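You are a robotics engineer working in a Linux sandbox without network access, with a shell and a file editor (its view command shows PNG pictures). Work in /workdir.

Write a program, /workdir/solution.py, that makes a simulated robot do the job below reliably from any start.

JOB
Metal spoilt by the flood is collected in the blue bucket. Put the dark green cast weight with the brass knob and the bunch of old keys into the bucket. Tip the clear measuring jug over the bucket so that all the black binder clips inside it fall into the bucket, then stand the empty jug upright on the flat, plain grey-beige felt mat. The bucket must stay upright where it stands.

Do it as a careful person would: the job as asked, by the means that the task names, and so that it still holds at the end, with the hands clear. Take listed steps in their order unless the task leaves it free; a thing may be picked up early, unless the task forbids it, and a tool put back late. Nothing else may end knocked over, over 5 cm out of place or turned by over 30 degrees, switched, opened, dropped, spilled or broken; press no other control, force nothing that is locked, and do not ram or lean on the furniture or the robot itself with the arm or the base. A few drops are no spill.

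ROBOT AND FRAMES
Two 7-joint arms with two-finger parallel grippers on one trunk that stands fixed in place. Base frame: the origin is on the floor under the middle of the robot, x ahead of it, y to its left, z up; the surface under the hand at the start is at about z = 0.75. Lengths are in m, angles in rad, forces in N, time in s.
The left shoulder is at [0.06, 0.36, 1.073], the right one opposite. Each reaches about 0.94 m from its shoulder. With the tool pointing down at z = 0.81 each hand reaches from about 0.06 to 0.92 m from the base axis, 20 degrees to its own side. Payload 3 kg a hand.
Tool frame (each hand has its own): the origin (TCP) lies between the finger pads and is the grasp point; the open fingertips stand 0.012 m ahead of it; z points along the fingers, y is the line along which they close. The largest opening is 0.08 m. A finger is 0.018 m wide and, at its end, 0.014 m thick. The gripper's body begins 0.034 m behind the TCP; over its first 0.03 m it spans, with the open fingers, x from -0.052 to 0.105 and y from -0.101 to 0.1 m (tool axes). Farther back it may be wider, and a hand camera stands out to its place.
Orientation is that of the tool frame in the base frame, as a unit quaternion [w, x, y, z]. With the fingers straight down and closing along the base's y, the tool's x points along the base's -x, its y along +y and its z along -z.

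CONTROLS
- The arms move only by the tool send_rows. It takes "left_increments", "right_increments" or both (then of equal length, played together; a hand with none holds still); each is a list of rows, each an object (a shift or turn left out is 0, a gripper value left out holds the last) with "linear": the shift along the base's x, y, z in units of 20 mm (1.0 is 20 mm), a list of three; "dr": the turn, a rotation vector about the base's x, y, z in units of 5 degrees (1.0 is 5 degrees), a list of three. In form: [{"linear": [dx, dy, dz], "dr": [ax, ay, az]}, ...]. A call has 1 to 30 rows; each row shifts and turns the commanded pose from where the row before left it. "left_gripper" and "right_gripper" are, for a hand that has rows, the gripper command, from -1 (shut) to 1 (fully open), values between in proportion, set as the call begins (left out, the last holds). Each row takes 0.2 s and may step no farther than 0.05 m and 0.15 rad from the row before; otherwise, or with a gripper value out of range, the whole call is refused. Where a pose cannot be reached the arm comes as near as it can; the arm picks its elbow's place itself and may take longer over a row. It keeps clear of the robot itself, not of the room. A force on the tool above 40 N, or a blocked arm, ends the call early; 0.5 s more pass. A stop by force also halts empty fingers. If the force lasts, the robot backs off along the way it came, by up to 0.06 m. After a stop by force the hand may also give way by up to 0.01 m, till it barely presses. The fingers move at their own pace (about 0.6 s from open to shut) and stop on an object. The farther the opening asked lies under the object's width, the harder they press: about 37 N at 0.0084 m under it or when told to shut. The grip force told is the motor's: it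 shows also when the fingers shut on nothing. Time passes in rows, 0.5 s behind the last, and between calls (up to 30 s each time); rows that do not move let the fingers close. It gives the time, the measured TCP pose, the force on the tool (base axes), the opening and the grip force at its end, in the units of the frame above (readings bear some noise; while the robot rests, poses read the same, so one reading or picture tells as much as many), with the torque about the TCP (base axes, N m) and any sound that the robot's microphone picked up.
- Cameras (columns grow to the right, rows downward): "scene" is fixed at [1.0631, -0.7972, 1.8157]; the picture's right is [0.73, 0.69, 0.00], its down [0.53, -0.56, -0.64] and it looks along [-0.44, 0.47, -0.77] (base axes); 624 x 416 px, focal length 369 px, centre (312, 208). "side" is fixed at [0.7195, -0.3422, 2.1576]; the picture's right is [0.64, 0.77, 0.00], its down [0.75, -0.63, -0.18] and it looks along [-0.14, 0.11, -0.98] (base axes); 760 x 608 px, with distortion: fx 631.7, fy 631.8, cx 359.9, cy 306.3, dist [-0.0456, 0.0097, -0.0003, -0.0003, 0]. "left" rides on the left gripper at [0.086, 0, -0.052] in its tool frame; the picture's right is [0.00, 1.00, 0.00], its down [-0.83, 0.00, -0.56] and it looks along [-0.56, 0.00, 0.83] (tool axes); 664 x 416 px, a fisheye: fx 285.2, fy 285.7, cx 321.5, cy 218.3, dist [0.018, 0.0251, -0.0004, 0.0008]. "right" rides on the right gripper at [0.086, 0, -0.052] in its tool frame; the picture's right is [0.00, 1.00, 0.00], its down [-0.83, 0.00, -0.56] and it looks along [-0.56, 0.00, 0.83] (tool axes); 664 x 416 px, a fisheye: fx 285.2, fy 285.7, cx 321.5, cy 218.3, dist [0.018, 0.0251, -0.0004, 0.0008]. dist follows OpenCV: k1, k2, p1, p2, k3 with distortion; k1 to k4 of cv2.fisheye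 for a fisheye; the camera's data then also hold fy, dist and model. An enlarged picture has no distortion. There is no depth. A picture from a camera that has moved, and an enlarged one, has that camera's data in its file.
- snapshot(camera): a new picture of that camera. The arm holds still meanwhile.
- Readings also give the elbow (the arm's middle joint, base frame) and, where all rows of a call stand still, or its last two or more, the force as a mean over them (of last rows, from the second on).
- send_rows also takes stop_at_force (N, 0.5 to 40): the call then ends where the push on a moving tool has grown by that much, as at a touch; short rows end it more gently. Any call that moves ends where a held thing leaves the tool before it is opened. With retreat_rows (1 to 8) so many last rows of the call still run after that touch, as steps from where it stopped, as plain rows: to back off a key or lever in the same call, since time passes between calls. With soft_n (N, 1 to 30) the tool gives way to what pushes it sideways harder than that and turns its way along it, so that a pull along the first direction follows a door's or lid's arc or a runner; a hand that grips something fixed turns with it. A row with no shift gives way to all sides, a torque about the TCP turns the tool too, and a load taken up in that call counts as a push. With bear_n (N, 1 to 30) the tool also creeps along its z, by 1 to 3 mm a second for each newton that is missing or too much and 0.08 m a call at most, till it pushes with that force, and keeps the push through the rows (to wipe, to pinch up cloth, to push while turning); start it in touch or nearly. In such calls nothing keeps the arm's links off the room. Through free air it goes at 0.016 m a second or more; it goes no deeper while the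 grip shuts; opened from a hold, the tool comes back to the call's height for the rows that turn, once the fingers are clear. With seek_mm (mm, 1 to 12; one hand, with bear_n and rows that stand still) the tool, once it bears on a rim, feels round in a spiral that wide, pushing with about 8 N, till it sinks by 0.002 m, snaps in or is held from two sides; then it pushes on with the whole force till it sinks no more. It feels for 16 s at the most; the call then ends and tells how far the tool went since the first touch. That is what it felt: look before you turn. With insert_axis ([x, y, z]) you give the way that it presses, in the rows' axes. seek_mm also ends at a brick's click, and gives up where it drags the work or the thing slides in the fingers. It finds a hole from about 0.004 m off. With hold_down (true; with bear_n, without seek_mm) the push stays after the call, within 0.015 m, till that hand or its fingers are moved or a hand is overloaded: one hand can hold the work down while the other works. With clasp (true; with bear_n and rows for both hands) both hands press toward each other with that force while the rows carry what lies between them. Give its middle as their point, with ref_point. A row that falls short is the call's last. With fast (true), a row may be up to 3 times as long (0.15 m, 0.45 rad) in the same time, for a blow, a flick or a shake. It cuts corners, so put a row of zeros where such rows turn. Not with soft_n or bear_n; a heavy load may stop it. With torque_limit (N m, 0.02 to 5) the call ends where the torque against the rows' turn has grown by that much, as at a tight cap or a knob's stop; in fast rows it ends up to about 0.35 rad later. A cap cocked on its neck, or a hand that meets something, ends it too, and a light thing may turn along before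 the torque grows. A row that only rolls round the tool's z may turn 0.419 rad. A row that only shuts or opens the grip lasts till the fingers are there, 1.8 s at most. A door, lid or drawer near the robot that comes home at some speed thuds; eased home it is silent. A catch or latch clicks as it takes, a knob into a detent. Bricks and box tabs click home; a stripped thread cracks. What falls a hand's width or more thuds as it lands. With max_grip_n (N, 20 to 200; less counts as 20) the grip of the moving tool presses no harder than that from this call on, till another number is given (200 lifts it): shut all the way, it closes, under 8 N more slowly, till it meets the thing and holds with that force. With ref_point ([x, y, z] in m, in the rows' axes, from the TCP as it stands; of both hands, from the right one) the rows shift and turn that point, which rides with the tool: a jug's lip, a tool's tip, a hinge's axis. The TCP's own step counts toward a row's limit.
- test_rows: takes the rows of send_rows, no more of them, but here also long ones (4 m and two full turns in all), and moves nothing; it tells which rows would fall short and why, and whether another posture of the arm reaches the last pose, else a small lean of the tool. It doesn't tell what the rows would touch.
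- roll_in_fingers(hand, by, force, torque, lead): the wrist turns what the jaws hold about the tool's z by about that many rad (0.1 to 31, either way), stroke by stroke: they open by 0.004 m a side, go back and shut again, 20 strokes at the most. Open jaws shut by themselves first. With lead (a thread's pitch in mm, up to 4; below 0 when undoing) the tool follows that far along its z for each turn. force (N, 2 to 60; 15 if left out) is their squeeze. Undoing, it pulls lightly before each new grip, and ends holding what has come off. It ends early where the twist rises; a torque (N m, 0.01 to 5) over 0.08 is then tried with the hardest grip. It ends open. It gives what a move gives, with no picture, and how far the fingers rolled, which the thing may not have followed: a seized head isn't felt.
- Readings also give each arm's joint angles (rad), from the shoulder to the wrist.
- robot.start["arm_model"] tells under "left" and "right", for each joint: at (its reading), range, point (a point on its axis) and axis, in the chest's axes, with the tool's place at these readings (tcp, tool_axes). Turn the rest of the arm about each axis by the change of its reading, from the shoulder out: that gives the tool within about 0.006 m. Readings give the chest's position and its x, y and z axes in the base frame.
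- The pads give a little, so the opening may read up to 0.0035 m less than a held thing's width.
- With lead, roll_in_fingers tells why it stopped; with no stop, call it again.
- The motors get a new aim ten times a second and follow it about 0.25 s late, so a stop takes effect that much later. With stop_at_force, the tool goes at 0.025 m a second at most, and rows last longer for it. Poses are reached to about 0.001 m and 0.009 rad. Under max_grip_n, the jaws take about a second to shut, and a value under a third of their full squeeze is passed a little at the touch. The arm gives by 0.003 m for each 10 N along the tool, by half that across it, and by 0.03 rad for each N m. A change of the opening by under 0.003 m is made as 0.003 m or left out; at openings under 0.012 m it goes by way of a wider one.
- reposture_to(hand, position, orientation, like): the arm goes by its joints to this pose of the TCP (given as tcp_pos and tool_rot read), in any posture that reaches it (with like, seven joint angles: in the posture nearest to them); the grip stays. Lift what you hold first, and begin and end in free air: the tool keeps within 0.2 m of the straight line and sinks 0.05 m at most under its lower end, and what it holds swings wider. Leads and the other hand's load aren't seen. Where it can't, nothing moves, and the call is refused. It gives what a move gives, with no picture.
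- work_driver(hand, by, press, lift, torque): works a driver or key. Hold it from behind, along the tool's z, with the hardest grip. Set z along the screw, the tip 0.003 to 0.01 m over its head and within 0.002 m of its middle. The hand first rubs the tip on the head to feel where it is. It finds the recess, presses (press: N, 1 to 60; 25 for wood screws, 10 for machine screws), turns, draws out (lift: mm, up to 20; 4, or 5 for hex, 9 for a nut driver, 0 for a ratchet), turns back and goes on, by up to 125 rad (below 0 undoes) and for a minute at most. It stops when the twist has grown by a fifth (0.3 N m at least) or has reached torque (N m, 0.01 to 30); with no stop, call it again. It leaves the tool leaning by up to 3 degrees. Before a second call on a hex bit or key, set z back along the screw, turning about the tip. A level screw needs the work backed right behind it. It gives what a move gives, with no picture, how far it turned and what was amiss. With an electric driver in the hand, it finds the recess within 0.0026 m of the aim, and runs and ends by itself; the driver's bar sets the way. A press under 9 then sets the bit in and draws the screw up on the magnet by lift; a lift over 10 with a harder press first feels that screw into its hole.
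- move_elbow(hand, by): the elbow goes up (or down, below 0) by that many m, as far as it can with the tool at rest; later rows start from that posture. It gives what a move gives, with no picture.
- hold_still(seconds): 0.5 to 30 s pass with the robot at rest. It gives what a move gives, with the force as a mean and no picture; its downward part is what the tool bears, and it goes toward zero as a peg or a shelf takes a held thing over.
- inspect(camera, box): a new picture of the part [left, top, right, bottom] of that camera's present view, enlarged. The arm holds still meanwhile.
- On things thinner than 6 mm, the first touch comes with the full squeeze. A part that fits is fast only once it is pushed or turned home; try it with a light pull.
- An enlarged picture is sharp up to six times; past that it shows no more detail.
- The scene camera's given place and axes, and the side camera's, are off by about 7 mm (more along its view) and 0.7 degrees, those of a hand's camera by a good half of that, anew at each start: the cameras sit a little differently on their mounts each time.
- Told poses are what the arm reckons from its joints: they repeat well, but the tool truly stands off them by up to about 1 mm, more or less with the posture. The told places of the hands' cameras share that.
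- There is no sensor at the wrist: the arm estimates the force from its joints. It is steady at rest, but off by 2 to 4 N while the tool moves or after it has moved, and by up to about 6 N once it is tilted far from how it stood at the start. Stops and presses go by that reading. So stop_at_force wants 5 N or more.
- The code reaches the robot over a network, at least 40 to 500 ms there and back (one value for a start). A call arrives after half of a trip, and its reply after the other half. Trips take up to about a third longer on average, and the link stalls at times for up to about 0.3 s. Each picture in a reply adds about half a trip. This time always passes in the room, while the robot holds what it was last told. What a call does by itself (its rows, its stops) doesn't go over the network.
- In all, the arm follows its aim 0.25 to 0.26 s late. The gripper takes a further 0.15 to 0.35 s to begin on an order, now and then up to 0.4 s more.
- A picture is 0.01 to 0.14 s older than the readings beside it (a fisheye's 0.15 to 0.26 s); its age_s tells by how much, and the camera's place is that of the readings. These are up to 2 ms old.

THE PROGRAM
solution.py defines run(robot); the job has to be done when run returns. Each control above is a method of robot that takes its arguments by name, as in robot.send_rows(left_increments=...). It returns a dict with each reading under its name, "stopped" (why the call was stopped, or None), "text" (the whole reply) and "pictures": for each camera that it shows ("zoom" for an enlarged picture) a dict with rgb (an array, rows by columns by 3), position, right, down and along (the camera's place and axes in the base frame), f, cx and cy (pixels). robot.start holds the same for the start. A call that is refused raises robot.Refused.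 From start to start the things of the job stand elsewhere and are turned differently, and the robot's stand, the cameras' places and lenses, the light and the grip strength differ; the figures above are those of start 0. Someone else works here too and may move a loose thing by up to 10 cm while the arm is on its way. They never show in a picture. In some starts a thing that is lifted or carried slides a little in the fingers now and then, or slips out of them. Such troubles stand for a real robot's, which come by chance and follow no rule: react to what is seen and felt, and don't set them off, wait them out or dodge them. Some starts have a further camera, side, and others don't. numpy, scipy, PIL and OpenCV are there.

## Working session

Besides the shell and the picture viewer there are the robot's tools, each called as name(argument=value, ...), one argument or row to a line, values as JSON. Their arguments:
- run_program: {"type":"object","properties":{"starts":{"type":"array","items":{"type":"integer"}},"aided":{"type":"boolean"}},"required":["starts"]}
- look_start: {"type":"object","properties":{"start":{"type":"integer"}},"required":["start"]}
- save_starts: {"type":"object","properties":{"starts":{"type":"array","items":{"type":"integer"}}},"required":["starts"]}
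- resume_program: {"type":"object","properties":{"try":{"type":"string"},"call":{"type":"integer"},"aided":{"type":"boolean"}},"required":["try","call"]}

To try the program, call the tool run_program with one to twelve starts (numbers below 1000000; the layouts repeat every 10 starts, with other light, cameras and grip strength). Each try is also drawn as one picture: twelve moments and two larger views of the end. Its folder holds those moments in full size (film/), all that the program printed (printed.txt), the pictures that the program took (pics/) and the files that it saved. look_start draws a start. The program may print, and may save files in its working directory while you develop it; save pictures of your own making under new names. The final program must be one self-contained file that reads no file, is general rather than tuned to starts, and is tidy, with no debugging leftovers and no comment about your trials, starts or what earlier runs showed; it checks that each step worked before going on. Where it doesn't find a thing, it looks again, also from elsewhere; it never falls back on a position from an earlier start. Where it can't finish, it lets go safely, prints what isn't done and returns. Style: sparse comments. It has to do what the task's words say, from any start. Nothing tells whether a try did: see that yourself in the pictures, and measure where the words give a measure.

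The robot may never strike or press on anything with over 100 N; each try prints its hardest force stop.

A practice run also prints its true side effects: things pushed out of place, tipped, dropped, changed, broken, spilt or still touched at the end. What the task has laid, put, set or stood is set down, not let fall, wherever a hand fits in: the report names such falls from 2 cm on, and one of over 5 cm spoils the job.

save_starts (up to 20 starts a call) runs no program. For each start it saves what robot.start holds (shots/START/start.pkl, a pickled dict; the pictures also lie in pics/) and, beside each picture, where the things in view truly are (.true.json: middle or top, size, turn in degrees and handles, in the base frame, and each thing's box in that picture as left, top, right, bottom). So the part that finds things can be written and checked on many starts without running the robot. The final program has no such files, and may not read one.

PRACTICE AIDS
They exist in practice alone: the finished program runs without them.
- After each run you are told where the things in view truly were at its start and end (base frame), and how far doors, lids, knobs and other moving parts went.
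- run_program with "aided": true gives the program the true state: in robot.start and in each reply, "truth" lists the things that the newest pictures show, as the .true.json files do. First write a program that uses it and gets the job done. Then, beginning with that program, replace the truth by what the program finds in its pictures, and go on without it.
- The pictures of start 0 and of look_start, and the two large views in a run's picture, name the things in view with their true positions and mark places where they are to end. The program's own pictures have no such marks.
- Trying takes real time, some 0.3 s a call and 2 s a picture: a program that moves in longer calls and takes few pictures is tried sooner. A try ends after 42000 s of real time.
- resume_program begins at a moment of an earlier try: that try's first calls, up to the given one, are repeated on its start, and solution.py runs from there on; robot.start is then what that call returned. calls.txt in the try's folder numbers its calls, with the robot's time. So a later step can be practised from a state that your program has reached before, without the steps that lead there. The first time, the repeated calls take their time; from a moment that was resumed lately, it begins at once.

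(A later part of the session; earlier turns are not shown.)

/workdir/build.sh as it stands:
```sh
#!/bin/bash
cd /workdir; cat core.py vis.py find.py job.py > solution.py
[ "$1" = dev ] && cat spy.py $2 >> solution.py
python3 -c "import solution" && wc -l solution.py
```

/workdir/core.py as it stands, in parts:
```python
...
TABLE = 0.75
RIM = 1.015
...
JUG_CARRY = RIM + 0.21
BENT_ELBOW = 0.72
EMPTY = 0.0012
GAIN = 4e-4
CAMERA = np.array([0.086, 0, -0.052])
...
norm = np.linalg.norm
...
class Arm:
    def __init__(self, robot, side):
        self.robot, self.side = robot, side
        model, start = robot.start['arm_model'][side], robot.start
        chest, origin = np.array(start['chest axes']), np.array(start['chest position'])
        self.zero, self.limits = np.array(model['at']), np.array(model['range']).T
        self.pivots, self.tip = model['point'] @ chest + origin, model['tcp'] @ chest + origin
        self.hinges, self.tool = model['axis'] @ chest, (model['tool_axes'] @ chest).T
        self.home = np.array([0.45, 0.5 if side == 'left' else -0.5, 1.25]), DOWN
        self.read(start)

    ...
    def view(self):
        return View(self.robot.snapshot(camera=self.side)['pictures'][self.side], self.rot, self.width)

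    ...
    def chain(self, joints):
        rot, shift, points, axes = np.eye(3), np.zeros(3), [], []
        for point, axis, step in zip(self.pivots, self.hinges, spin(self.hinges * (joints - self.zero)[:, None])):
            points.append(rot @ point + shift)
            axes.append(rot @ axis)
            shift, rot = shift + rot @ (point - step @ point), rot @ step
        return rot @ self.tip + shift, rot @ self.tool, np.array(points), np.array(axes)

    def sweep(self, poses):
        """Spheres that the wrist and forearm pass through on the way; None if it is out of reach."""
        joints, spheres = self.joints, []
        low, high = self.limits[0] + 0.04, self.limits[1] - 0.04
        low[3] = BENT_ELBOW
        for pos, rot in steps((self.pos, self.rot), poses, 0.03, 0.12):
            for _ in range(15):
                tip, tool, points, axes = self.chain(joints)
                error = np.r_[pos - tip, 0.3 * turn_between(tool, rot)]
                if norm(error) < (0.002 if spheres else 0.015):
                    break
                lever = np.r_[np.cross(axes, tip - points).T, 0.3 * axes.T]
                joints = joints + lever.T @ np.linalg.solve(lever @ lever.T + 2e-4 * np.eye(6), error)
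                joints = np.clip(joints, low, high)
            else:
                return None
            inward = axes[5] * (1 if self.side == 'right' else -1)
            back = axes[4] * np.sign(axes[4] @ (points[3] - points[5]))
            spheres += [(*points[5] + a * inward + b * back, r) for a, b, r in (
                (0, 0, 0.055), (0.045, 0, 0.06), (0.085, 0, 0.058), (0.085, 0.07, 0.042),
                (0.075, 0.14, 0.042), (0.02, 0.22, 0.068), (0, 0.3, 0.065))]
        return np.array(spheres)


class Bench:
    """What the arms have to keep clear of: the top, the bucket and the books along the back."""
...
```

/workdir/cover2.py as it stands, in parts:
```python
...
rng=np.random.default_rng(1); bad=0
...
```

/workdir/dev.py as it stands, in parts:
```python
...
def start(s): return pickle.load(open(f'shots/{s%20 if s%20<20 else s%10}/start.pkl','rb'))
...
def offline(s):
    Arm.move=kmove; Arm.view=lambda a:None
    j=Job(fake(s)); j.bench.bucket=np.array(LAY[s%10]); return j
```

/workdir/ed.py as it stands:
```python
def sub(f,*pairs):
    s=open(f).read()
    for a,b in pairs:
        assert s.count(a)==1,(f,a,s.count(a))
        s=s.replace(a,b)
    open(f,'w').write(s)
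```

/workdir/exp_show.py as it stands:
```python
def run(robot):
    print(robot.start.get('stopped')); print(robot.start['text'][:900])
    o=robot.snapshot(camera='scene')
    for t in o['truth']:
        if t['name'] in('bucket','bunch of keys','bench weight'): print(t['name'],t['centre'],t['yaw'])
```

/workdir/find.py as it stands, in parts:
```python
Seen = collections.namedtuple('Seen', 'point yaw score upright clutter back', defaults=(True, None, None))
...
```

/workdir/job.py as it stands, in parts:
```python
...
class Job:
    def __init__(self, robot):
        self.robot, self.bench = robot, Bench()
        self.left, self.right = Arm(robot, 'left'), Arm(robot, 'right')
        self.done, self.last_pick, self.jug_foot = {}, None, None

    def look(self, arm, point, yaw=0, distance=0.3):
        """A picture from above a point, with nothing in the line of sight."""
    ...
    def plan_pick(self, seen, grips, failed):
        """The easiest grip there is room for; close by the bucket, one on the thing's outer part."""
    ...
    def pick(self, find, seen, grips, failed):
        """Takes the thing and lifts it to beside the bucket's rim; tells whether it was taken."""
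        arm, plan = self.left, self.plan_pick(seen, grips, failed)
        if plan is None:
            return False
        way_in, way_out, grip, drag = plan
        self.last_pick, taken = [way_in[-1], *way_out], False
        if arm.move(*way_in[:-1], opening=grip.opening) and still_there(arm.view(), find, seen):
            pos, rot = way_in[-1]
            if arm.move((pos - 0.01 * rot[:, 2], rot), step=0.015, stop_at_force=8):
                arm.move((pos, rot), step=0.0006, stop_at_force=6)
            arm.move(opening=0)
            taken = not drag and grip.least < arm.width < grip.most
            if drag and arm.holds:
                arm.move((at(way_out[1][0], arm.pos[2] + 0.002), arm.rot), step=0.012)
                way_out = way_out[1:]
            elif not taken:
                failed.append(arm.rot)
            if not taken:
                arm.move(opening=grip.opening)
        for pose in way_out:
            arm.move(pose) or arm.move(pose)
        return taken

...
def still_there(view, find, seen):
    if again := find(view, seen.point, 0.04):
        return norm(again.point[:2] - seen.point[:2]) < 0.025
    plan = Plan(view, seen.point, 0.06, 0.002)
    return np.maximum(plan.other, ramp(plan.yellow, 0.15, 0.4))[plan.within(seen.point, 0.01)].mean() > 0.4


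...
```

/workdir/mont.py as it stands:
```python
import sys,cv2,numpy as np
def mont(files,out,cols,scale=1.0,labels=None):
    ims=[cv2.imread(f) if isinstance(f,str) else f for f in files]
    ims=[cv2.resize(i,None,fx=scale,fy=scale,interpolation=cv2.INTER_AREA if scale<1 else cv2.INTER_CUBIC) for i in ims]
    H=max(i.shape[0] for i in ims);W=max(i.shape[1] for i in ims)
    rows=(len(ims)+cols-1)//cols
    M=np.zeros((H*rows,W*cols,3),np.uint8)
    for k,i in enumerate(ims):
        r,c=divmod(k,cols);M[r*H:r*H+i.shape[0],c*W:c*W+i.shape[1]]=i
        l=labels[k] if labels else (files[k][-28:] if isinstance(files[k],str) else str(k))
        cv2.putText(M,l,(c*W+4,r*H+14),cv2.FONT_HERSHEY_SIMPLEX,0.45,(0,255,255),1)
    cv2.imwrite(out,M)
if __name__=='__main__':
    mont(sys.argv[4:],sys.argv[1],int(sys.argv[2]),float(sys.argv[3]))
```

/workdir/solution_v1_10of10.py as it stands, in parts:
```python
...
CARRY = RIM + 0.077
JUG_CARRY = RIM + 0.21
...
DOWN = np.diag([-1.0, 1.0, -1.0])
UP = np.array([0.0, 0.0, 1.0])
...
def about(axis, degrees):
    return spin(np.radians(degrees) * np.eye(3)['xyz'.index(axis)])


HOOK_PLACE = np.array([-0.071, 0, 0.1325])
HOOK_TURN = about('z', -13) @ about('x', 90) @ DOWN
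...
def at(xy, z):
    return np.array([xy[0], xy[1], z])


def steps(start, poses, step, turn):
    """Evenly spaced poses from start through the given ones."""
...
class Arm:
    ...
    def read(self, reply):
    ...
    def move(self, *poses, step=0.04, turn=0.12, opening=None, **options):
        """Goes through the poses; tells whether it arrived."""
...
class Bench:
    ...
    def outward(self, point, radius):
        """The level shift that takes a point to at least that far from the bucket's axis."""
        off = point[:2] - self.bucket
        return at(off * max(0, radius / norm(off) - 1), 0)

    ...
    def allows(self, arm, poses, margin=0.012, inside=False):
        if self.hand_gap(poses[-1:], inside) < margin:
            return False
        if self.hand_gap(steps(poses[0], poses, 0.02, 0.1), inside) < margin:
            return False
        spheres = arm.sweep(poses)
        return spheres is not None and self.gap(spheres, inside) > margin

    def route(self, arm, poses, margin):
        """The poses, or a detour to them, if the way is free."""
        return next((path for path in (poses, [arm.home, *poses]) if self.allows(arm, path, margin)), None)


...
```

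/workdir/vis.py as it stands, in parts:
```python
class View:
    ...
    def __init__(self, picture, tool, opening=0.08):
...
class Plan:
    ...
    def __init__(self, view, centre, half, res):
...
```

```bash
cd /workdir && sed -n 40,52p runs/022_start108/calls.txt | tr '\n' ';'; cp exp_show.py solution.py; sed -i "s/print(robot.start\['text'\]\[:900\])/print([l for l in robot.start['text'].split('\\\\n') if 'right' not in l and 'chest' not in l])/" solution.py exp_show.py; cat solution.py; cat cover2.py
```

```text
40 61.8 s send_rows;41 63.1 s send_rows;42 64.9 s send_rows;43 65.8 s send_rows;44 67.7 s send_rows;45 70.5 s send_rows;46 70.5 s snapshot;47 80.4 s send_rows;48 82.2 s send_rows;49 84.1 s send_rows;50 85.4 s send_rows;51 85.5 s snapshot;52 85.6 s inspect;def run(robot):
    print(robot.start.get('stopped')); print([l for l in robot.start['text'].split('\n') if 'right' not in l and 'chest' not in l])
    o=robot.snapshot(camera='scene')
    for t in o['truth']:
        if t['name'] in('bucket','bunch of keys','bench weight'): print(t['name'],t['centre'],t['yaw'])
from dev import *
rng=np.random.default_rng(1); bad=0
for i in range(60):
    j=offline(int(rng.integers(20))); b=np.array([rng.uniform(.5,.75),rng.uniform(-.12,.22)]); j.bench.bucket=b
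    jug=np.array([np.clip(b[0]+rng.uniform(-.04,.05),.52,.72),b[1]-rng.uniform(.25,.4)]); mat=np.array([rng.uniform(.47,.75),min(jug[1]-.2,rng.uniform(-.68,-.4))])
    a=j.right; a.move(a.home); j.look(a,at((.45,-.4),TABLE),distance=.42); P=at(jug,.893); j.look(a,P,80); j.look(a,P,0)
    heading=about('z',rng.uniform(-8,8)); pos,rot=at(jug,TABLE)+heading@HOOK_PLACE,heading@HOOK_TURN; entry=pos-.005*heading[:,0]; near=entry-.06*rot[:,2]; clear=pos+.015*UP+j.bench.outward(P,.245)
    path=j.bench.route(a,[(near+.16*UP,rot),(near,rot),(pos,rot),(pos+.015*UP,rot),(clear,rot),(at(clear,JUG_CARRY),rot)],.01)
    msg=[]
    if path is None: msg.append('HOOK')
    else:
        a.move(*path); p=j.plan_pour()
        if p is None: msg.append('POUR')
        else:
            tilt=np.degrees(np.arccos(np.clip(p[-1][1][2]@p[0][1][2],-1,1)))
            if tilt<130: msg.append('tilt%.0f'%tilt)
            a.move(*p); a.move(*p[::-1])
        for yaw in (-20,0,-40,20,-60):
            h=about('z',yaw); ps,lv=at(mat,.755)+h@HOOK_PLACE,h@HOOK_TURN
            if j.bench.allows(a,[(at(ps,JUG_CARRY),lv),(ps+.06*UP,lv),(ps,lv),(ps-.07*lv[:,2],lv)],.02): break
        else: msg.append('STAND')
    a=j.left; a.move(a.home); j.look(a,at(b,RIM),distance=.19)
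    if norm(a.pos[:2]-b)>.15: msg.append('LOOKIN')
    a.move(a.home); a.move((at(b+.25*about('z',110)[:2,0],CARRY),DOWN)); p=j.plan_lowering()
    if p is None or p[1][0][2]>.9: msg.append('LOW%s'%(p and round(p[1][0][2],2)))
    if msg: print(b,jug,mat,*msg)
```

resume_program(
  try="022_start108",
  call=47,
  aided=true,
)

```text
start 108: the program ran to its end; ended at 80 s after 1 calls; force stops 0; side effects: weight main is still touched; picture: runs/029_start108/film.png
truly, at the start (base frame, m): bench weight middle [0.648, 0.522, 0.777], turned -33.0 degrees; bucket middle [0.711, 0.157, 0.882], turned 159.0 degrees; bunch of keys middle [0.789, 0.537, 0.753], turned 85.0 degrees; measuring jug middle [0.685, -0.112, 0.822], turned 180.0 degrees; binder clip middle [0.717, -0.112, 0.762], turned -90.0 degrees; binder clip middle [0.694, -0.112, 0.778], turned -90.0 degrees; pressing felt middle [0.654, -0.498, 0.752], turned 82.0 degrees
truly, at the end (base frame, m): bench weight middle [0.712, 0.156, 0.86], turned -35.0 degrees; bucket middle [0.711, 0.157, 0.882], turned 159.0 degrees; bunch of keys middle [0.789, 0.537, 0.753], turned 85.0 degrees; measuring jug middle [0.685, -0.112, 0.822], turned 180.0 degrees; binder clip middle [0.717, -0.112, 0.762], turned -90.0 degrees; binder clip middle [0.694, -0.112, 0.778], turned -90.0 degrees; pressing felt middle [0.654, -0.498, 0.752], turned 82.0 degrees; bucket handle middle [0.759, 0.281, 0.988], turned to 93.0 degrees (shut 93.0, open -93.0); fanned book middle [1.03, 0.338, 0.853], turned -71.0 degrees; fanned book middle [1.06, -0.002, 0.865], turned -53.0 degrees; fanned book middle [1.17, 0.13, 0.855], turned -32.0 degrees
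truly, parts that move: bucket handle turns from 93 (shut) to -93 (open) degrees: 93 at the start, 93 to 93 on the way, 93 at the end
None
['time_s: 80.4', 'left_tcp_pos: [0.7127, 0.1558, 0.8789]', 'left_tool_rot: [0.0, -0.001, 1.0, 0.002]', 'left_force: [0.0, 1.0, -10.2]', 'left_moment: [-0.26, 0.14, 0.03]', 'left_gripper_width: 0.0232', 'left_finger_force: 42.8', 'left_joint angles: [0.541, 0.654, -0.278, 1.658, 0.218, 0.862, 0.178]', 'left_elbow: [0.29, 0.2479, 1.2751]', "left joints allow a turn about the tool's z of: [4.363, -2.269]"]
bench weight [0.712, 0.156, 0.86] -35.0
bucket [0.711, 0.157, 0.882] 159.0
bunch of keys [0.789, 0.537, 0.753] 85.0
```

```bash
cd /workdir && cat cover.py; grep -h "moved bucket" -B2 runs/01[56]*/events.txt runs/020*/events.txt | grep -E "moved|plan_low" | cut -c1-130
```

```text
from dev import *
import sys
from multiprocessing import Pool
def one(a):
    s,kind,r,way,yaw=a
    j=offline(s); p=at(j.bench.bucket+r*about('z',way)[:2,0],.754 if kind=='k' else .8)
    if p[0]>.86 or p[0]<.38: return '.'
    j.look(j.left,at(j.bench.bucket,RIM),distance=.19); j.look(j.left,at(p[:2]-(.08,0),TABLE),distance=.42); j.look(j.left,p,-90); j.look(j.left,p,0)
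    seen=Seen(p,yaw,1,kind!='l',np.zeros((0,2)),max(.9,p[0]+.07))
    t0=time.time(); pl=j.plan_pick(seen,(keys_grips if kind=='k' else weight_grips)(seen),[])
    if pl is None: return 'X'
    return 'd' if pl[3] else str(int(round(np.degrees(np.arccos(-pl[0][-1][1][2,2].clip(-1,1)))/12)))
if __name__=='__main__':
  ways=(60,90,110,130,160); rs=(.125,.14,.16,.19)
  for kind,yaws in (('k',(0,45,90,135)),('w',(0,)),('l',(0,45,90,135))):
    for s in (2,3,5):
        jobs=[(s,kind,r,w,y) for r in rs for w in ways for y in yaws]
        with Pool() as P: res=P.map(one,jobs,1)
        res=np.array(res).reshape(len(rs),len(ways),-1)
        print(kind,s,' | '.join(' '.join(''.join(c) for c in row) for row in res),flush=True)
```

```bash
cd /workdir && cat > deep.py <<'E'
from dev import *
from multiprocessing import Pool
def one(s):
    j=offline(s); a=j.left; b=j.bench.bucket; a.move(a.home); a.move((at(b+.25*about('z',110)[:2,0],CARRY),DOWN)); a.move((at(b,CARRY),DOWN))
    res=[]
    for yaw in (-90,-45,0,45,90):
        for lean,way in [(0,0)]+list(itertools.product((8,16,24,32),range(0,360,45))):
            rot=about('z',way)@about('y',lean)@about('z',-way)@about('z',yaw)@DOWN
            for k in (.05,.09):
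                m=b+k*rot[:2,2]; top=at(m,CARRY+.02),rot; z=None
                for zz in (.86,.84,.82,.80):
                    if j.bench.allows(a,[top,(at(m,zz),rot)],.008,True): z=zz
                    else: break
                if z: res.append((z,yaw,lean,way,k))
    return s,len(res),sorted(res)[:6]
if __name__=='__main__':
    with Pool() as P:
        for r in P.map(one,(0,2,3,5)): print(r)
E
time python3 deep.py
```

```text
(0, 14, [(0.86, -90, 8, 0, 0.05), (0.86, -90, 8, 45, 0.05), (0.86, -45, 8, 0, 0.05), (0.86, -45, 8, 45, 0.05), (0.86, -45, 16, 315, 0.05), (0.86, -45, 24, 315, 0.05)])
(2, 15, [(0.86, -90, 8, 0, 0.05), (0.86, -90, 8, 45, 0.05), (0.86, -45, 8, 0, 0.05), (0.86, -45, 8, 45, 0.05), (0.86, -45, 16, 315, 0.05), (0.86, -45, 24, 315, 0.05)])
(3, 14, [(0.86, -90, 8, 0, 0.05), (0.86, -90, 8, 45, 0.05), (0.86, -45, 8, 0, 0.05), (0.86, -45, 8, 45, 0.05), (0.86, 0, 8, 0, 0.05), (0.86, 0, 8, 45, 0.05)])
(5, 4, [(0.86, -90, 8, 45, 0.05), (0.86, -45, 8, 45, 0.05), (0.86, 0, 8, 45, 0.05), (0.86, 45, 8, 45, 0.05)])
real	0m1.299s
user	0m2.232s
sys	0m0.082s
```

```bash
cd /workdir
grep -h "plan_pick" runs/020_start4?/events.txt | cut -c1-90 | head -40; cat > cover3.py <<'E'
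from dev import *
import sys
from multiprocessing import Pool
TH=float(sys.argv[1])
P0={0:((.62,.373),(.722,.453,-178)),1:((.569,.41),(.787,.582,-97)),2:((.399,.395),(.732,.559,32)),3:((.616,.447),(.792,.622,34)),4:((.436,.235),(.767,.505,-140)),5:((.722,.198),(.829,.281,160)),6:((.536,.248),(.695,.24,-175)),7:((.582,.324),(.822,.45,-137)),8:((.648,.522),(.789,.537,85)),9:((.421,.438),(.698,.493,155))}
def home(a):
    a.move((at(a.pos,max(a.pos[2],CARRY)),a.rot),a.home)
    if abs(a.joints-a.zero)[[0,2]].max()>TH:
        a.joints=a.zero; a.pos,a.rot=a.chain(a.zero)[:2]; a.move(a.home)
def one(x):
    s,kind,i=x; rng=np.random.default_rng(i+100*s)
    j=offline(s); a=j.left; b=j.bench.bucket; base=P0[s][kind=='k']; yaw=base[2] if kind=='k' else 0
    p=np.array(base[:2])
    if i: p=p+rng.uniform(.05,.1)*about('z',rng.uniform(0,360))[:2,0]; yaw+=rng.uniform(-40,40)
    if norm(p-b)<.17 or p[0]>.87: return '.'
    p=at(p,.754 if kind=='k' else .8)
    j.look(a,at(b,RIM),distance=.19)
    if kind=='k':
        home(a); a.move((at(P0[s][0],.8),DOWN),(at(b+.25*about('z',110)[:2,0],CARRY),DOWN),(at(b,CARRY),DOWN),(at(b,.88),DOWN),(at(b,CARRY),DOWN)); j.look(a,at(b,RIM),distance=.19)
    home(a); j.look(a,at((.43,.42),TABLE),distance=.42); j.look(a,p,-90); j.look(a,p,0)
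    seen=Seen(p,yaw,1,True,np.zeros((0,2)),max(.84 if kind=='w' else .92,p[0]+.09))
    pl=j.plan_pick(seen,(keys_grips if kind=='k' else weight_grips)(seen),[])
    if pl is None: return 'X'
    a.move(*pl[0])
    if abs(a.joints[0])>1.5: return 'F'
    return 'd' if pl[3] else str(int(round(np.degrees(np.arccos(-pl[0][-1][1][2,2].clip(-1,1)))/12)))
if __name__=='__main__':
    for kind in 'kw':
        with Pool() as P: res=P.map(one,[(s,kind,i) for s in range(10) for i in range(14)],1)
        print(kind,' '.join('%d:'%s+''.join(res[14*s:14*s+14]) for s in range(10)),flush=True)
E
time python3 cover3.py .8
python3 - <<'E'
from ed import sub
sub('core.py',('''            else:
                return None
            inward''','''            else:
                return None
            if abs(joints[0]) > max(SWUNG_SHOULDER, abs(self.joints[0]) + 0.2):
                return None
            inward'''),('BENT_ELBOW = 0.72\n','BENT_ELBOW = 0.72\nSWUNG_SHOULDER = 1.2\n'))
E
python3 cover3.py .8; python3 cover3.py .4; python3 cover2.py
```

```text
  22 plan_pick ('yaw0 lean0', 'r 0.371', 'back 0.92', 4, 'skew -7', '') (cpu 0.0)
  64 plan_pick ('yaw0 lean0', 'r 0.347', 'back 0.90', 4, 'skew -12', '') (cpu 0.0)
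  99 plan_pick ('yaw-30 lean0', 'r 0.365', 'back 0.96', 4, 'skew -42', '') (cpu 0.0)
 156 plan_pick ('yaw6 lean0', 'r 0.465', 'back 0.94', 4, 'skew 0', '') (cpu 0.0)
  22 plan_pick ('yaw0 lean0', 'r 0.315', 'back 0.87', 4, 'skew -66', '') (cpu 0.0)
  72 plan_pick ('yaw84 lean0', 'r 0.468', 'back 0.99', 4, 'skew 0', '') (cpu 0.0)
  18 plan_pick ('yaw0 lean0', 'r 0.332', 'back 0.70', 4, 'skew 66', '') (cpu 0.0)
  69 plan_pick ('yaw34 lean0', 'r 0.504', 'back 0.84', 4, 'skew 0', '') (cpu 0.0)
  94 plan_pick ('yaw52 lean0', 'r 0.442', 'back 0.84', 4, 'skew 0', '') (cpu 0.0)
  21 plan_pick ('yaw75 lean0', 'r 0.286', 'back 0.92', 5, 'skew -23', '') (cpu 0.5)
  76 plan_pick ('yaw34 lean0', 'r 0.449', 'back 0.99', 4, 'skew 0', '') (cpu 0.0)
  99 plan_pick ('yaw30 lean18', 'r 0.467', 'back 0.99', 4, 'skew 0', '') (cpu 0.7)
  19 plan_pick ('yaw0 lean6', 'r 0.238', 'back 0.74', 4, 'skew 42', '') (cpu 0.0)
  66 plan_pick ('yaw42 lean0', 'r 0.368', 'back 0.90', 4, 'skew 0', '') (cpu 0.0)
  97 plan_pick ('yaw-14 lean6', 'r 0.453', 'back 0.89', 4, 'skew -70', '') (cpu 0.0)
  19 plan_pick ('yaw-60 lean12', 'r 0.282', 'back 1.02', 4, 'skew 30', '') (cpu 2.3)
  71 plan_pick ('yaw-18 lean0', 'r 0.395', 'back 1.01', 4, 'skew 0', '') (cpu 0.0)
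 105 plan_pick ('yaw-178 lean36', 'r 0.376', 'back 1.03', 5, 'skew 12', '') (cpu 3.2)
 155 plan_pick ('yaw-16 lean18', 'r 0.374', 'back 1.03', 4, 'skew 0', '') (cpu 0.2)
  21 plan_pick ('yaw-15 lean0', 'r 0.286', 'back 0.84', 4, 'skew -63', '') (cpu 0.0)
  78 plan_pick ('yaw-172 lean0', 'r 0.287', 'back 0.95', 5, 'skew 0', '') (cpu 0.2)
 141 plan_pick ('yaw-168 lean0', 'r 0.304', 'back 0.95', 5, 'skew 12', '') (cpu 0.7)
 201 plan_pick ('yaw-170 lean18', 'r 0.302', 'back 0.95', 4, 'skew 12', '') (cpu 1.8)
  21 plan_pick ('yaw0 lean0', 'r 0.297', 'back 0.88', 4, 'skew -74', '') (cpu 0.0)
  71 plan_pick ('yaw44 lean0', 'r 0.462', 'back 0.99', 4, 'skew 0', '') (cpu 0.0)
  19 plan_pick ('yaw0 lean0', 'r 0.374', 'back 0.95', 4, 'skew 33', '') (cpu 0.0)
  72 plan_pick ('yaw86 lean0', 'r 0.391', 'back 0.99', 4, 'skew 0', '') (cpu 0.0)
  20 plan_pick ('yaw0 lean0', 'r 0.353', 'back 0.72', 4, 'skew 10', '') (cpu 0.0)
  69 plan_pick ('yaw-22 lean0', 'r 0.367', 'back 0.89', 4, 'skew 0', '') (cpu 0.0)
k 0:00000000000000 1:000002.0000101 2:00000000000000 3:01001000011000 4:00300000001100 5:0100.3000.00.0 6:21211344301303 7:0.111.00.0.110 8:00002111020100 9:01121200201000
w 0:00000101000001 1:00000100020000 2:01100011111100 3:10303201012000 4:101F001000F100 5:23002400020030 6:012013F1F00404 7:02032000100000 8:00000001010000 9:00000000100000
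k 0:00000000000000 1:000002.0000101 2:00000000000000 3:01001000011000 4:00300000001100 5:0100.3000.00.0 6:21211344301303 7:0.111.00.0.110 8:00002111020100 9:01121200201000
w 0:00000101000001 1:00000100020000 2:01100011111100 3:10303201012000 4:10120010004100 5:23002400020030 6:01201341400404 7:02032000100000 8:00000001010000 9:00000000100000
k 0:00000000000000 1:000002.0000101 2:00000000000000 3:01001000011000 4:00300000001100 5:0100.3000.00.0 6:21211344301303 7:0.111.00.0.110 8:00002111020100 9:01121200201000
w 0:00000101000001 1:00000100020000 2:01100011111100 3:10303201012000 4:10120010004100 5:24003400030030 6:01201341400404 7:02032000100000 8:00000001010000 9:00000000100000
[ 0.738 -0.071] [ 0.72  -0.368] [ 0.589 -0.568] LOW0.91
[ 0.709 -0.101] [ 0.704 -0.435] [ 0.644 -0.635] LOW0.91
[0.501 0.004] [ 0.52  -0.342] [ 0.483 -0.661] HOOK
[ 0.745 -0.053] [ 0.72  -0.361] [ 0.642 -0.61 ] LOW0.91
real	1m20.257s
user	2m38.640s
sys	0m0.531s
```

```bash
cd /workdir && sed 's/^rng=/import dev; dev.SWUNG_SHOULDER=9\nrng=/' cover2.py > c2b.py && python3 c2b.py; python3 - <<'E'
exec(open('dev.py').read())
# hook coverage on a grid, jug 0.26..0.40 right of the bucket
for lim in (1.2,9):
    SWUNG_SHOULDER=lim; rows=[]
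    for x in (.48,.52,.56,.6,.65,.7,.74):
        row=''
        for y in (-.1,-.15,-.2,-.25,-.3,-.35,-.4,-.45,-.5):
            j=offline(0); jug=np.array([x,y]); j.bench.bucket=jug+(-.01,.27); a=j.right
            a.move(a.home); j.look(a,at((.45,-.4),TABLE),distance=.42); P=at(jug,.893); j.look(a,P,80); j.look(a,P,0)
            heading=np.eye(3); pos,rot=at(jug,TABLE)+HOOK_PLACE,HOOK_TURN; entry=pos-.005*heading[:,0]; near=entry-.06*rot[:,2]; clear=pos+.015*UP+j.bench.outward(P,.245)
            path=j.bench.route(a,[(near+.16*UP,rot),(near,rot),(pos,rot),(pos+.015*UP,rot),(clear,rot),(at(clear,JUG_CARRY),rot)],.01)
            row+='X' if path is None else str(len(path)-6)
        rows.append('%.2f:%s'%(x,row))
    print(lim,*rows)
E
```

```text
[ 0.738 -0.071] [ 0.72  -0.368] [ 0.589 -0.568] LOW0.91
[ 0.709 -0.101] [ 0.704 -0.435] [ 0.644 -0.635] LOW0.91
[ 0.745 -0.053] [ 0.72  -0.361] [ 0.642 -0.61 ] LOW0.91
1.2 0.48:000000000 0.52:000000000 0.56:000000000 0.60:000000000 0.65:000000000 0.70:000000000 0.74:000000000
9 0.48:000000000 0.52:000000000 0.56:000000000 0.60:000000000 0.65:000000000 0.70:000000000 0.74:000000000
```

```bash
cd /workdir && python3 - <<'E'
exec(open('dev.py').read())
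SWUNG_SHOULDER=9
print([start(s)['right_joint angles'][:3] for s in range(10)])
worst=[]
for s in range(10):
  for x in (.5,.535,.58,.685):
    for y in (-.12,-.2,-.3,-.36,-.42):
      for h in (-8,0,8):
        j=offline(s); jug=np.array([x,y]); j.bench.bucket=jug+(-.01,.3); a=j.right
        a.move(a.home); j.look(a,at((.45,-.4),TABLE),distance=.42); P=at(jug,.893); j.look(a,P,80); j.look(a,P,0)
        heading=about('z',h); pos,rot=at(jug,TABLE)+heading@HOOK_PLACE,heading@HOOK_TURN; entry=pos-.005*heading[:,0]; near=entry-.06*rot[:,2]
        js=[]
        for p in steps((a.pos,a.rot),[(near+.16*UP,rot),(near,rot),(pos,rot),(at(pos,JUG_CARRY),rot)],.06,.2): a.move(p); js.append(a.joints)
        js=np.array(js); worst.append((abs(js[:,0]).max().round(2),s,x,y,h,js[-1].round(1).tolist()))
worst.sort(reverse=True)
for w in worst[:4]+worst[10:100:15]: print(w)
E
```

```text
[[0.028, -0.187, 0.047], [0.195, -0.056, 0.082], [0.229, -0.269, 0.162], [0.278, -0.255, 0.169], [0.091, -0.131, 0.096], [-0.073, -0.129, -0.03], [-0.003, -0.293, 0.084], [-0.005, -0.026, -0.002], [0.449, -0.178, 0.202], [0.215, -0.065, 0.093]]
(np.float64(2.19), 8, 0.5, -0.12, -8, [1.3, -0.9, -0.7, 2.7, 1.8, 0.3, -0.8])
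(np.float64(2.17), 8, 0.5, -0.12, 0, [1.1, -0.9, -0.6, 2.7, 1.6, 0.6, -0.6])
(np.float64(1.97), 8, 0.535, -0.2, -8, [0.9, -0.8, -0.7, 2.7, 1.5, 0.7, -0.6])
(np.float64(1.92), 3, 0.5, -0.2, -8, [0.8, -1.0, -0.6, 2.8, 1.5, 0.7, -0.5])
(np.float64(1.55), 8, 0.535, -0.36, -8, [0.5, -0.8, -0.8, 2.6, 1.2, 1.2, -0.4])
(np.float64(1.05), 2, 0.5, -0.12, -8, [1.0, -0.8, -0.5, 2.7, 1.9, 0.6, -0.7])
(np.float64(0.83), 2, 0.535, -0.12, -8, [0.8, -0.6, -0.4, 2.6, 1.9, 0.7, -0.7])
(np.float64(0.75), 3, 0.5, -0.3, 0, [0.4, -0.8, -0.7, 2.7, 1.2, 1.3, -0.4])
(np.float64(0.7), 0, 0.5, -0.2, -8, [0.6, -0.8, -0.4, 2.8, 1.6, 0.8, -0.5])
(np.float64(0.64), 4, 0.535, -0.12, -8, [0.6, -0.6, -0.3, 2.6, 1.9, 0.8, -0.7])
```

```bash
cd /workdir && python3 - <<'E'
from ed import sub
sub('core.py',
('''            if abs(joints[0]) > max(SWUNG_SHOULDER, abs(self.joints[0]) + 0.2):''','''            if abs(joints[0]) > max(self.shoulder_swing, abs(self.joints[0]) + 0.2):'''),
('SWUNG_SHOULDER = 1.2\n',''),
('''    def __init__(self, robot, side):
        self.robot, self.side = robot, side
''','''    def __init__(self, robot, side, shoulder_swing=np.pi):
        self.robot, self.side, self.shoulder_swing = robot, side, shoulder_swing
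'''))
sub('job.py',
("Arm(robot, 'left'), Arm(robot, 'right')","Arm(robot, 'left', shoulder_swing=1.2), Arm(robot, 'right')"),
('''        if arm.move(*way_in[:-1], opening=grip.opening) and still_there(arm.view(), find, seen):
''','''        arm.move(*way_in[:-3], opening=grip.opening)
        if not Bench(self.bench.bucket, seen.back).allows(arm, way_in[-3:], 0.002):  # the elbow picks its own place
            failed.append(arm.rot)
            return False
        if arm.move(*way_in[-3:-1]) and still_there(arm.view(), find, seen):
'''))
E
./build.sh dev; awk 'length>120{print FILENAME": "FNR": "length}' core.py vis.py find.py job.py; python3 -m pyflakes solution.py 2>&1 | head
```

```text
897 solution.py
job.py: 44: 125
python3.13: No module named pyflakes
```

run_program(
  starts=[60,61,62,63,64,65,66,67,68,69,76,78],
  aided=true,
)

```text
start 60: the program ran to its end; ended at 192 s after 115 calls; force stops 0; side effects: none; picture: runs/030_start60/film.png
truly, at the start (base frame, m): bench weight middle [0.62, 0.373, 0.777], turned 7.0 degrees; bucket middle [0.608, 0.004, 0.882], turned -14.0 degrees; bunch of keys middle [0.722, 0.453, 0.753], turned -178.0 degrees; measuring jug middle [0.635, -0.292, 0.822], turned -180.0 degrees; binder clip middle [0.667, -0.292, 0.762], turned -90.0 degrees; binder clip middle [0.644, -0.292, 0.778], turned -90.0 degrees; pressing felt middle [0.544, -0.621, 0.752], turned 52.0 degrees; bucket handle middle [0.576, -0.125, 0.988], turned to 93.0 degrees (shut 93.0, open -93.0)
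truly, at the end (base frame, m): bench weight middle [0.604, 0.009, 0.781], turned 8.0 degrees; bucket middle [0.608, 0.004, 0.882], turned -14.0 degrees; bunch of keys middle [0.615, 0.075, 0.757], turned -166.0 degrees; measuring jug middle [0.541, -0.609, 0.827], turned 159.0 degrees; binder clip middle [0.63, -0.062, 0.756], turned 31.0 degrees; binder clip middle [0.563, -0.048, 0.762], turned -43.0 degrees; pressing felt middle [0.544, -0.621, 0.752], turned 52.0 degrees
truly, parts that move: bucket handle turns from 93 (shut) to -93 (open) degrees: 93 at the start, 93 to 93 on the way, 93 at the end; wet hardback cover turns from 0 (shut) to 178 (open) degrees: -0 at the start, -0 to -0 on the way, -0 at the end
Done.

start 61: the program ran to its end; ended at 188 s after 112 calls; force stops 0; side effects: none; picture: runs/030_start61/film.png
truly, at the start (base frame, m): bench weight middle [0.569, 0.41, 0.777], turned -114.0 degrees; bucket middle [0.694, 0.121, 0.882], turned 52.0 degrees; bunch of keys middle [0.787, 0.582, 0.753], turned -97.0 degrees; measuring jug middle [0.685, -0.168, 0.822], turned 180.0 degrees; binder clip middle [0.717, -0.168, 0.762], turned -90.0 degrees; binder clip middle [0.694, -0.168, 0.778], turned -90.0 degrees; pressing felt middle [0.685, -0.462, 0.752], turned 92.0 degrees
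truly, at the end (base frame, m): bench weight middle [0.69, 0.119, 0.781], turned -114.0 degrees; bucket middle [0.693, 0.121, 0.882], turned 52.0 degrees; bunch of keys middle [0.621, 0.133, 0.757], turned -76.0 degrees; measuring jug middle [0.68, -0.46, 0.827], turned 160.0 degrees; binder clip middle [0.648, 0.179, 0.762], turned 130.0 degrees; binder clip middle [0.713, 0.045, 0.779], turned 81.0 degrees; pressing felt middle [0.685, -0.462, 0.752], turned 92.0 degrees
truly, parts that move: bucket handle turns from 93 (shut) to -93 (open) degrees: 93 at the start, 93 to 93 on the way, 93 at the end; wet hardback cover turns from 0 (shut) to 178 (open) degrees: -0 at the start, -0 to -0 on the way, -0 at the end
Done.

start 62: the program ran to its end; ended at 246 s after 140 calls; force stops 0; side effects: none; picture: runs/030_start62/film.png
truly, at the start (base frame, m): bench weight middle [0.399, 0.395, 0.777], turned -67.0 degrees; bucket middle [0.537, 0.092, 0.882], turned -69.0 degrees; bunch of keys middle [0.732, 0.559, 0.753], turned 32.0 degrees; measuring jug middle [0.535, -0.192, 0.822], turned 180.0 degrees; binder clip middle [0.567, -0.192, 0.762], turned -90.0 degrees; binder clip middle [0.544, -0.192, 0.778], turned -90.0 degrees; pressing felt middle [0.494, -0.581, 0.752], turned -139.0 degrees; bucket handle middle [0.413, 0.045, 0.988], turned to 93.0 degrees (shut 93.0, open -93.0)
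truly, at the end (base frame, m): bench weight middle [0.544, 0.092, 0.781], turned -63.0 degrees; bucket middle [0.537, 0.093, 0.882], turned -69.0 degrees; bunch of keys middle [0.571, 0.025, 0.768], turned 46.0 degrees; measuring jug middle [0.482, -0.586, 0.827], turned 157.0 degrees; binder clip middle [0.569, 0.161, 0.762], turned 16.0 degrees; binder clip middle [0.465, 0.121, 0.762], turned -5.0 degrees; pressing felt middle [0.494, -0.581, 0.752], turned -139.0 degrees
truly, parts that move: bucket handle turns from 93 (shut) to -93 (open) degrees: 93 at the start, 93 to 93 on the way, 93 at the end
Done.

start 63: the program ran to its end; ended at 199 s after 114 calls; force stops 0; side effects: none; picture: runs/030_start63/film.png
truly, at the start (base frame, m): bench weight middle [0.616, 0.447, 0.777], turned 99.0 degrees; bucket middle [0.714, 0.178, 0.882], turned 141.0 degrees; bunch of keys middle [0.792, 0.622, 0.753], turned 34.0 degrees; measuring jug middle [0.685, -0.116, 0.822], turned -180.0 degrees; binder clip middle [0.717, -0.116, 0.762], turned -90.0 degrees; binder clip middle [0.694, -0.116, 0.778], turned -90.0 degrees; pressing felt middle [0.706, -0.422, 0.752], turned -120.0 degrees
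truly, at the end (base frame, m): bench weight middle [0.717, 0.175, 0.781], turned 99.0 degrees; bucket middle [0.713, 0.177, 0.882], turned 141.0 degrees; bunch of keys middle [0.649, 0.172, 0.757], turned 49.0 degrees; measuring jug middle [0.696, -0.427, 0.827], turned 160.0 degrees; binder clip middle [0.788, 0.201, 0.77], turned -167.0 degrees; binder clip middle [0.721, 0.258, 0.779], turned -99.0 degrees; pressing felt middle [0.706, -0.422, 0.752], turned -120.0 degrees
truly, parts that move: bucket handle turns from 93 (shut) to -93 (open) degrees: 93 at the start, 93 to 93 on the way, 93 at the end; wet hardback cover turns from 0 (shut) to 178 (open) degrees: -0 at the start, -0 to -0 on the way, -0 at the end
Done.

start 64: the program ran to its end; ended at 313 s after 154 calls; force stops 0; side effects: none; picture: runs/030_start64/film.png
truly, at the start (base frame, m): bench weight middle [0.436, 0.235, 0.777], turned -42.0 degrees; bucket middle [0.657, 0.15, 0.882], turned 90.0 degrees; bunch of keys middle [0.767, 0.505, 0.753], turned -140.0 degrees; measuring jug middle [0.622, -0.18, 0.822], turned -180.0 degrees; binder clip middle [0.654, -0.18, 0.762], turned -90.0 degrees; binder clip middle [0.631, -0.18, 0.778], turned -90.0 degrees; pressing felt middle [0.547, -0.482, 0.752], turned 67.0 degrees; bucket handle middle [0.79, 0.15, 0.988], turned to 93.0 degrees (shut 93.0, open -93.0)
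truly, at the end (base frame, m): bench weight middle [0.662, 0.152, 0.781], turned -46.0 degrees; bucket middle [0.647, 0.15, 0.882], turned 90.0 degrees; bunch of keys middle [0.635, 0.138, 0.784], turned 156.0 degrees; measuring jug middle [0.531, -0.479, 0.827], turned 157.0 degrees; binder clip middle [0.685, 0.083, 0.779], turned 110.0 degrees; binder clip middle [0.715, 0.098, 0.779], turned 47.0 degrees; pressing felt middle [0.547, -0.482, 0.752], turned 67.0 degrees
truly, parts that move: bucket handle turns from 93 (shut) to -93 (open) degrees: 93 at the start, 93 to 93 on the way, 93 at the end; wet hardback cover turns from 0 (shut) to 178 (open) degrees: -0 at the start, -0 to -0 on the way, -0 at the end
Done.

start 65: the program ran to its end; ended at 242 s after 139 calls; force stops 0; side effects: none; picture: runs/030_start65/film.png
truly, at the start (base frame, m): bench weight middle [0.722, 0.198, 0.777], turned -89.0 degrees; bucket middle [0.668, -0.078, 0.882], turned -32.0 degrees; bunch of keys middle [0.829, 0.281, 0.753], turned 160.0 degrees; measuring jug middle [0.685, -0.348, 0.822], turned -180.0 degrees; binder clip middle [0.717, -0.348, 0.762], turned -90.0 degrees; binder clip middle [0.694, -0.348, 0.778], turned -90.0 degrees; pressing felt middle [0.72, -0.541, 0.752], turned 12.0 degrees; bucket handle middle [0.598, -0.191, 0.988], turned to 93.0 degrees (shut 93.0, open -93.0)
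truly, at the end (base frame, m): bench weight middle [0.669, -0.077, 0.781], turned -94.0 degrees; bucket middle [0.668, -0.078, 0.882], turned -32.0 degrees; bunch of keys middle [0.687, -0.007, 0.769], turned -53.0 degrees; measuring jug middle [0.707, -0.535, 0.827], turned 158.0 degrees; binder clip middle [0.746, -0.047, 0.762], turned -145.0 degrees; binder clip middle [0.671, -0.153, 0.756], turned 87.0 degrees; pressing felt middle [0.72, -0.541, 0.752], turned 12.0 degrees; bucket handle middle [0.598, -0.191, 0.988], turned to 93.0 degrees (shut 93.0, open -93.0)
truly, parts that move: bucket handle turns from 93 (shut) to -93 (open) degrees: 93 at the start, 93 to 93 on the way, 93 at the end; wet hardback cover turns from 0 (shut) to 178 (open) degrees: -0 at the start, -0 to -0 on the way, -0 at the end
Done.

start 66: the program ran to its end; ended at 211 s after 115 calls; force stops 0; side effects: none; picture: runs/030_start66/film.png
truly, at the start (base frame, m): bench weight middle [0.536, 0.248, 0.777], turned -132.0 degrees; bucket middle [0.599, -0.026, 0.882], turned 98.0 degrees; bunch of keys middle [0.695, 0.24, 0.753], turned -175.0 degrees; measuring jug middle [0.635, -0.417, 0.822], turned -180.0 degrees; binder clip middle [0.667, -0.417, 0.762], turned -90.0 degrees; binder clip middle [0.644, -0.417, 0.778], turned -90.0 degrees; pressing felt middle [0.498, -0.641, 0.752], turned -83.0 degrees; bucket handle middle [0.73, -0.007, 0.988], turned to 93.0 degrees (shut 93.0, open -93.0)
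truly, at the end (base frame, m): bench weight middle [0.596, -0.029, 0.781], turned -130.0 degrees; bucket middle [0.599, -0.026, 0.882], turned 98.0 degrees; bunch of keys middle [0.645, 0.019, 0.774], turned 94.0 degrees; measuring jug middle [0.483, -0.636, 0.827], turned 160.0 degrees; binder clip middle [0.665, -0.068, 0.765], turned 150.0 degrees; binder clip middle [0.648, -0.054, 0.756], turned 37.0 degrees; pressing felt middle [0.498, -0.641, 0.752], turned -83.0 degrees
truly, parts that move: bucket handle turns from 93 (shut) to -93 (open) degrees: 93 at the start, 93 to 93 on the way, 93 at the end
Done.

start 67: the program ran to its end; ended at 241 s after 118 calls; force stops 0; side effects: none; picture: runs/030_start67/film.png
truly, at the start (base frame, m): bench weight middle [0.582, 0.324, 0.777], turned 74.0 degrees; bucket middle [0.632, 0.029, 0.882], turned 1.0 degrees; bunch of keys middle [0.822, 0.45, 0.753], turned -137.0 degrees; measuring jug middle [0.645, -0.23, 0.822], turned -180.0 degrees; binder clip middle [0.677, -0.23, 0.762], turned -90.0 degrees; binder clip middle [0.654, -0.23, 0.778], turned -90.0 degrees; pressing felt middle [0.595, -0.629, 0.752], turned 106.0 degrees; bucket handle middle [0.635, -0.104, 0.988], turned to 93.0 degrees (shut 93.0, open -93.0)
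truly, at the end (base frame, m): bench weight middle [0.632, 0.026, 0.781], turned 78.0 degrees; bucket middle [0.632, 0.029, 0.882], turned 1.0 degrees; bunch of keys middle [0.631, 0.026, 0.811], turned -137.0 degrees; measuring jug middle [0.588, -0.646, 0.827], turned 155.0 degrees; binder clip middle [0.616, -0.052, 0.77], turned 105.0 degrees; binder clip middle [0.706, 0.043, 0.756], turned -156.0 degrees; pressing felt middle [0.595, -0.629, 0.752], turned 106.0 degrees
truly, parts that move: bucket handle turns from 93 (shut) to -93 (open) degrees: 93 at the start, 93 to 93 on the way, 93 at the end; wet hardback cover turns from 0 (shut) to 178 (open) degrees: -0 at the start, -0 to -0 on the way, -0 at the end
Done.

start 68: the program ran to its end; ended at 211 s after 114 calls; force stops 0; side effects: none; picture: runs/030_start68/film.png
truly, at the start (base frame, m): bench weight middle [0.648, 0.522, 0.777], turned -33.0 degrees; bucket middle [0.711, 0.157, 0.882], turned 159.0 degrees; bunch of keys middle [0.789, 0.537, 0.753], turned 85.0 degrees; measuring jug middle [0.685, -0.112, 0.822], turned -180.0 degrees; binder clip middle [0.717, -0.112, 0.762], turned -90.0 degrees; binder clip middle [0.694, -0.112, 0.778], turned -90.0 degrees; pressing felt middle [0.654, -0.498, 0.752], turned 83.0 degrees; bucket handle middle [0.759, 0.281, 0.988], turned to 93.0 degrees (shut 93.0, open -93.0)
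truly, at the end (base frame, m): bench weight middle [0.714, 0.153, 0.781], turned -39.0 degrees; bucket middle [0.704, 0.149, 0.882], turned 159.0 degrees; bunch of keys middle [0.643, 0.123, 0.757], turned 71.0 degrees; measuring jug middle [0.642, -0.498, 0.827], turned 160.0 degrees; binder clip middle [0.77, 0.165, 0.762], turned -133.0 degrees; binder clip middle [0.69, 0.071, 0.762], turned 91.0 degrees; pressing felt middle [0.654, -0.498, 0.752], turned 82.0 degrees
truly, parts that move: bucket handle turns from 93 (shut) to -93 (open) degrees: 93 at the start, 93 to 93 on the way, 93 at the end
Done.

start 69: the program ran to its end; ended at 229 s after 130 calls; force stops 0; side effects: none; picture: runs/030_start69/film.png
truly, at the start (base frame, m): bench weight middle [0.421, 0.438, 0.777], turned -10.0 degrees; bucket middle [0.606, 0.137, 0.882], turned -171.0 degrees; bunch of keys middle [0.698, 0.493, 0.753], turned 155.0 degrees; measuring jug middle [0.585, -0.144, 0.822], turned 180.0 degrees; binder clip middle [0.617, -0.144, 0.762], turned -90.0 degrees; binder clip middle [0.594, -0.144, 0.778], turned -90.0 degrees; pressing felt middle [0.503, -0.503, 0.752], turned 162.0 degrees; bucket handle middle [0.586, 0.268, 0.988], turned to 93.0 degrees (shut 93.0, open -93.0)
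truly, at the end (base frame, m): bench weight middle [0.613, 0.134, 0.781], turned -3.0 degrees; bucket middle [0.606, 0.137, 0.882], turned -171.0 degrees; bunch of keys middle [0.611, 0.134, 0.811], turned 155.0 degrees; measuring jug middle [0.495, -0.496, 0.827], turned 160.0 degrees; binder clip middle [0.666, 0.095, 0.77], turned -173.0 degrees; binder clip middle [0.597, 0.061, 0.756], turned -70.0 degrees; pressing felt middle [0.503, -0.503, 0.752], turned 162.0 degrees; bucket handle middle [0.586, 0.268, 0.988], turned to 93.0 degrees (shut 93.0, open -93.0)
truly, parts that move: bucket handle turns from 93 (shut) to -93 (open) degrees: 93 at the start, 93 to 93 on the way, 93 at the end
Done.

start 76: the program ran to its end; ended at 323 s after 178 calls; force stops 0; side effects: none; picture: runs/030_start76/film.png
truly, at the start (base frame, m): bench weight middle [0.536, 0.248, 0.777], turned -132.0 degrees; bucket middle [0.599, -0.026, 0.882], turned 98.0 degrees; bunch of keys middle [0.695, 0.24, 0.753], turned -175.0 degrees; measuring jug middle [0.635, -0.417, 0.822], turned 180.0 degrees; binder clip middle [0.667, -0.417, 0.762], turned -90.0 degrees; binder clip middle [0.643, -0.417, 0.778], turned -90.0 degrees; pressing felt middle [0.498, -0.641, 0.752], turned -83.0 degrees
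truly, at the end (base frame, m): bench weight middle [0.602, -0.028, 0.781], turned -129.0 degrees; bucket middle [0.599, -0.026, 0.882], turned 98.0 degrees; bunch of keys middle [0.571, 0.033, 0.757], turned -23.0 degrees; measuring jug middle [0.491, -0.626, 0.827], turned 159.0 degrees; binder clip middle [0.634, -0.099, 0.768], turned -38.0 degrees; binder clip middle [0.602, -0.103, 0.77], turned -46.0 degrees; pressing felt middle [0.498, -0.641, 0.752], turned -83.0 degrees
truly, parts that move: bucket handle turns from 93 (shut) to -93 (open) degrees: 93 at the start, 93 to 93 on the way, 93 at the end
Done.

start 78: the program ran to its end; ended at 197 s after 114 calls; force stops 0; side effects: none; picture: runs/030_start78/film.png
truly, at the start (base frame, m): bench weight middle [0.648, 0.522, 0.777], turned -33.0 degrees; bucket middle [0.711, 0.157, 0.882], turned 159.0 degrees; bunch of keys middle [0.789, 0.537, 0.753], turned 85.0 degrees; measuring jug middle [0.685, -0.112, 0.822], turned 180.0 degrees; binder clip middle [0.717, -0.112, 0.762], turned -90.0 degrees; binder clip middle [0.694, -0.112, 0.778], turned -90.0 degrees; pressing felt middle [0.654, -0.498, 0.752], turned 82.0 degrees; bucket handle middle [0.759, 0.281, 0.988], turned to 93.0 degrees (shut 93.0, open -93.0)
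truly, at the end (base frame, m): bench weight middle [0.702, 0.158, 0.781], turned -36.0 degrees; bucket middle [0.711, 0.157, 0.882], turned 159.0 degrees; bunch of keys middle [0.706, 0.16, 0.811], turned 85.0 degrees; measuring jug middle [0.649, -0.496, 0.827], turned 160.0 degrees; binder clip middle [0.681, 0.104, 0.779], turned 178.0 degrees; binder clip middle [0.763, 0.208, 0.762], turned -28.0 degrees; pressing felt middle [0.654, -0.498, 0.752], turned 82.0 degrees
truly, parts that move: bucket handle turns from 93 (shut) to -93 (open) degrees: 93 at the start, 93 to 93 on the way, 93 at the end
Done.
```

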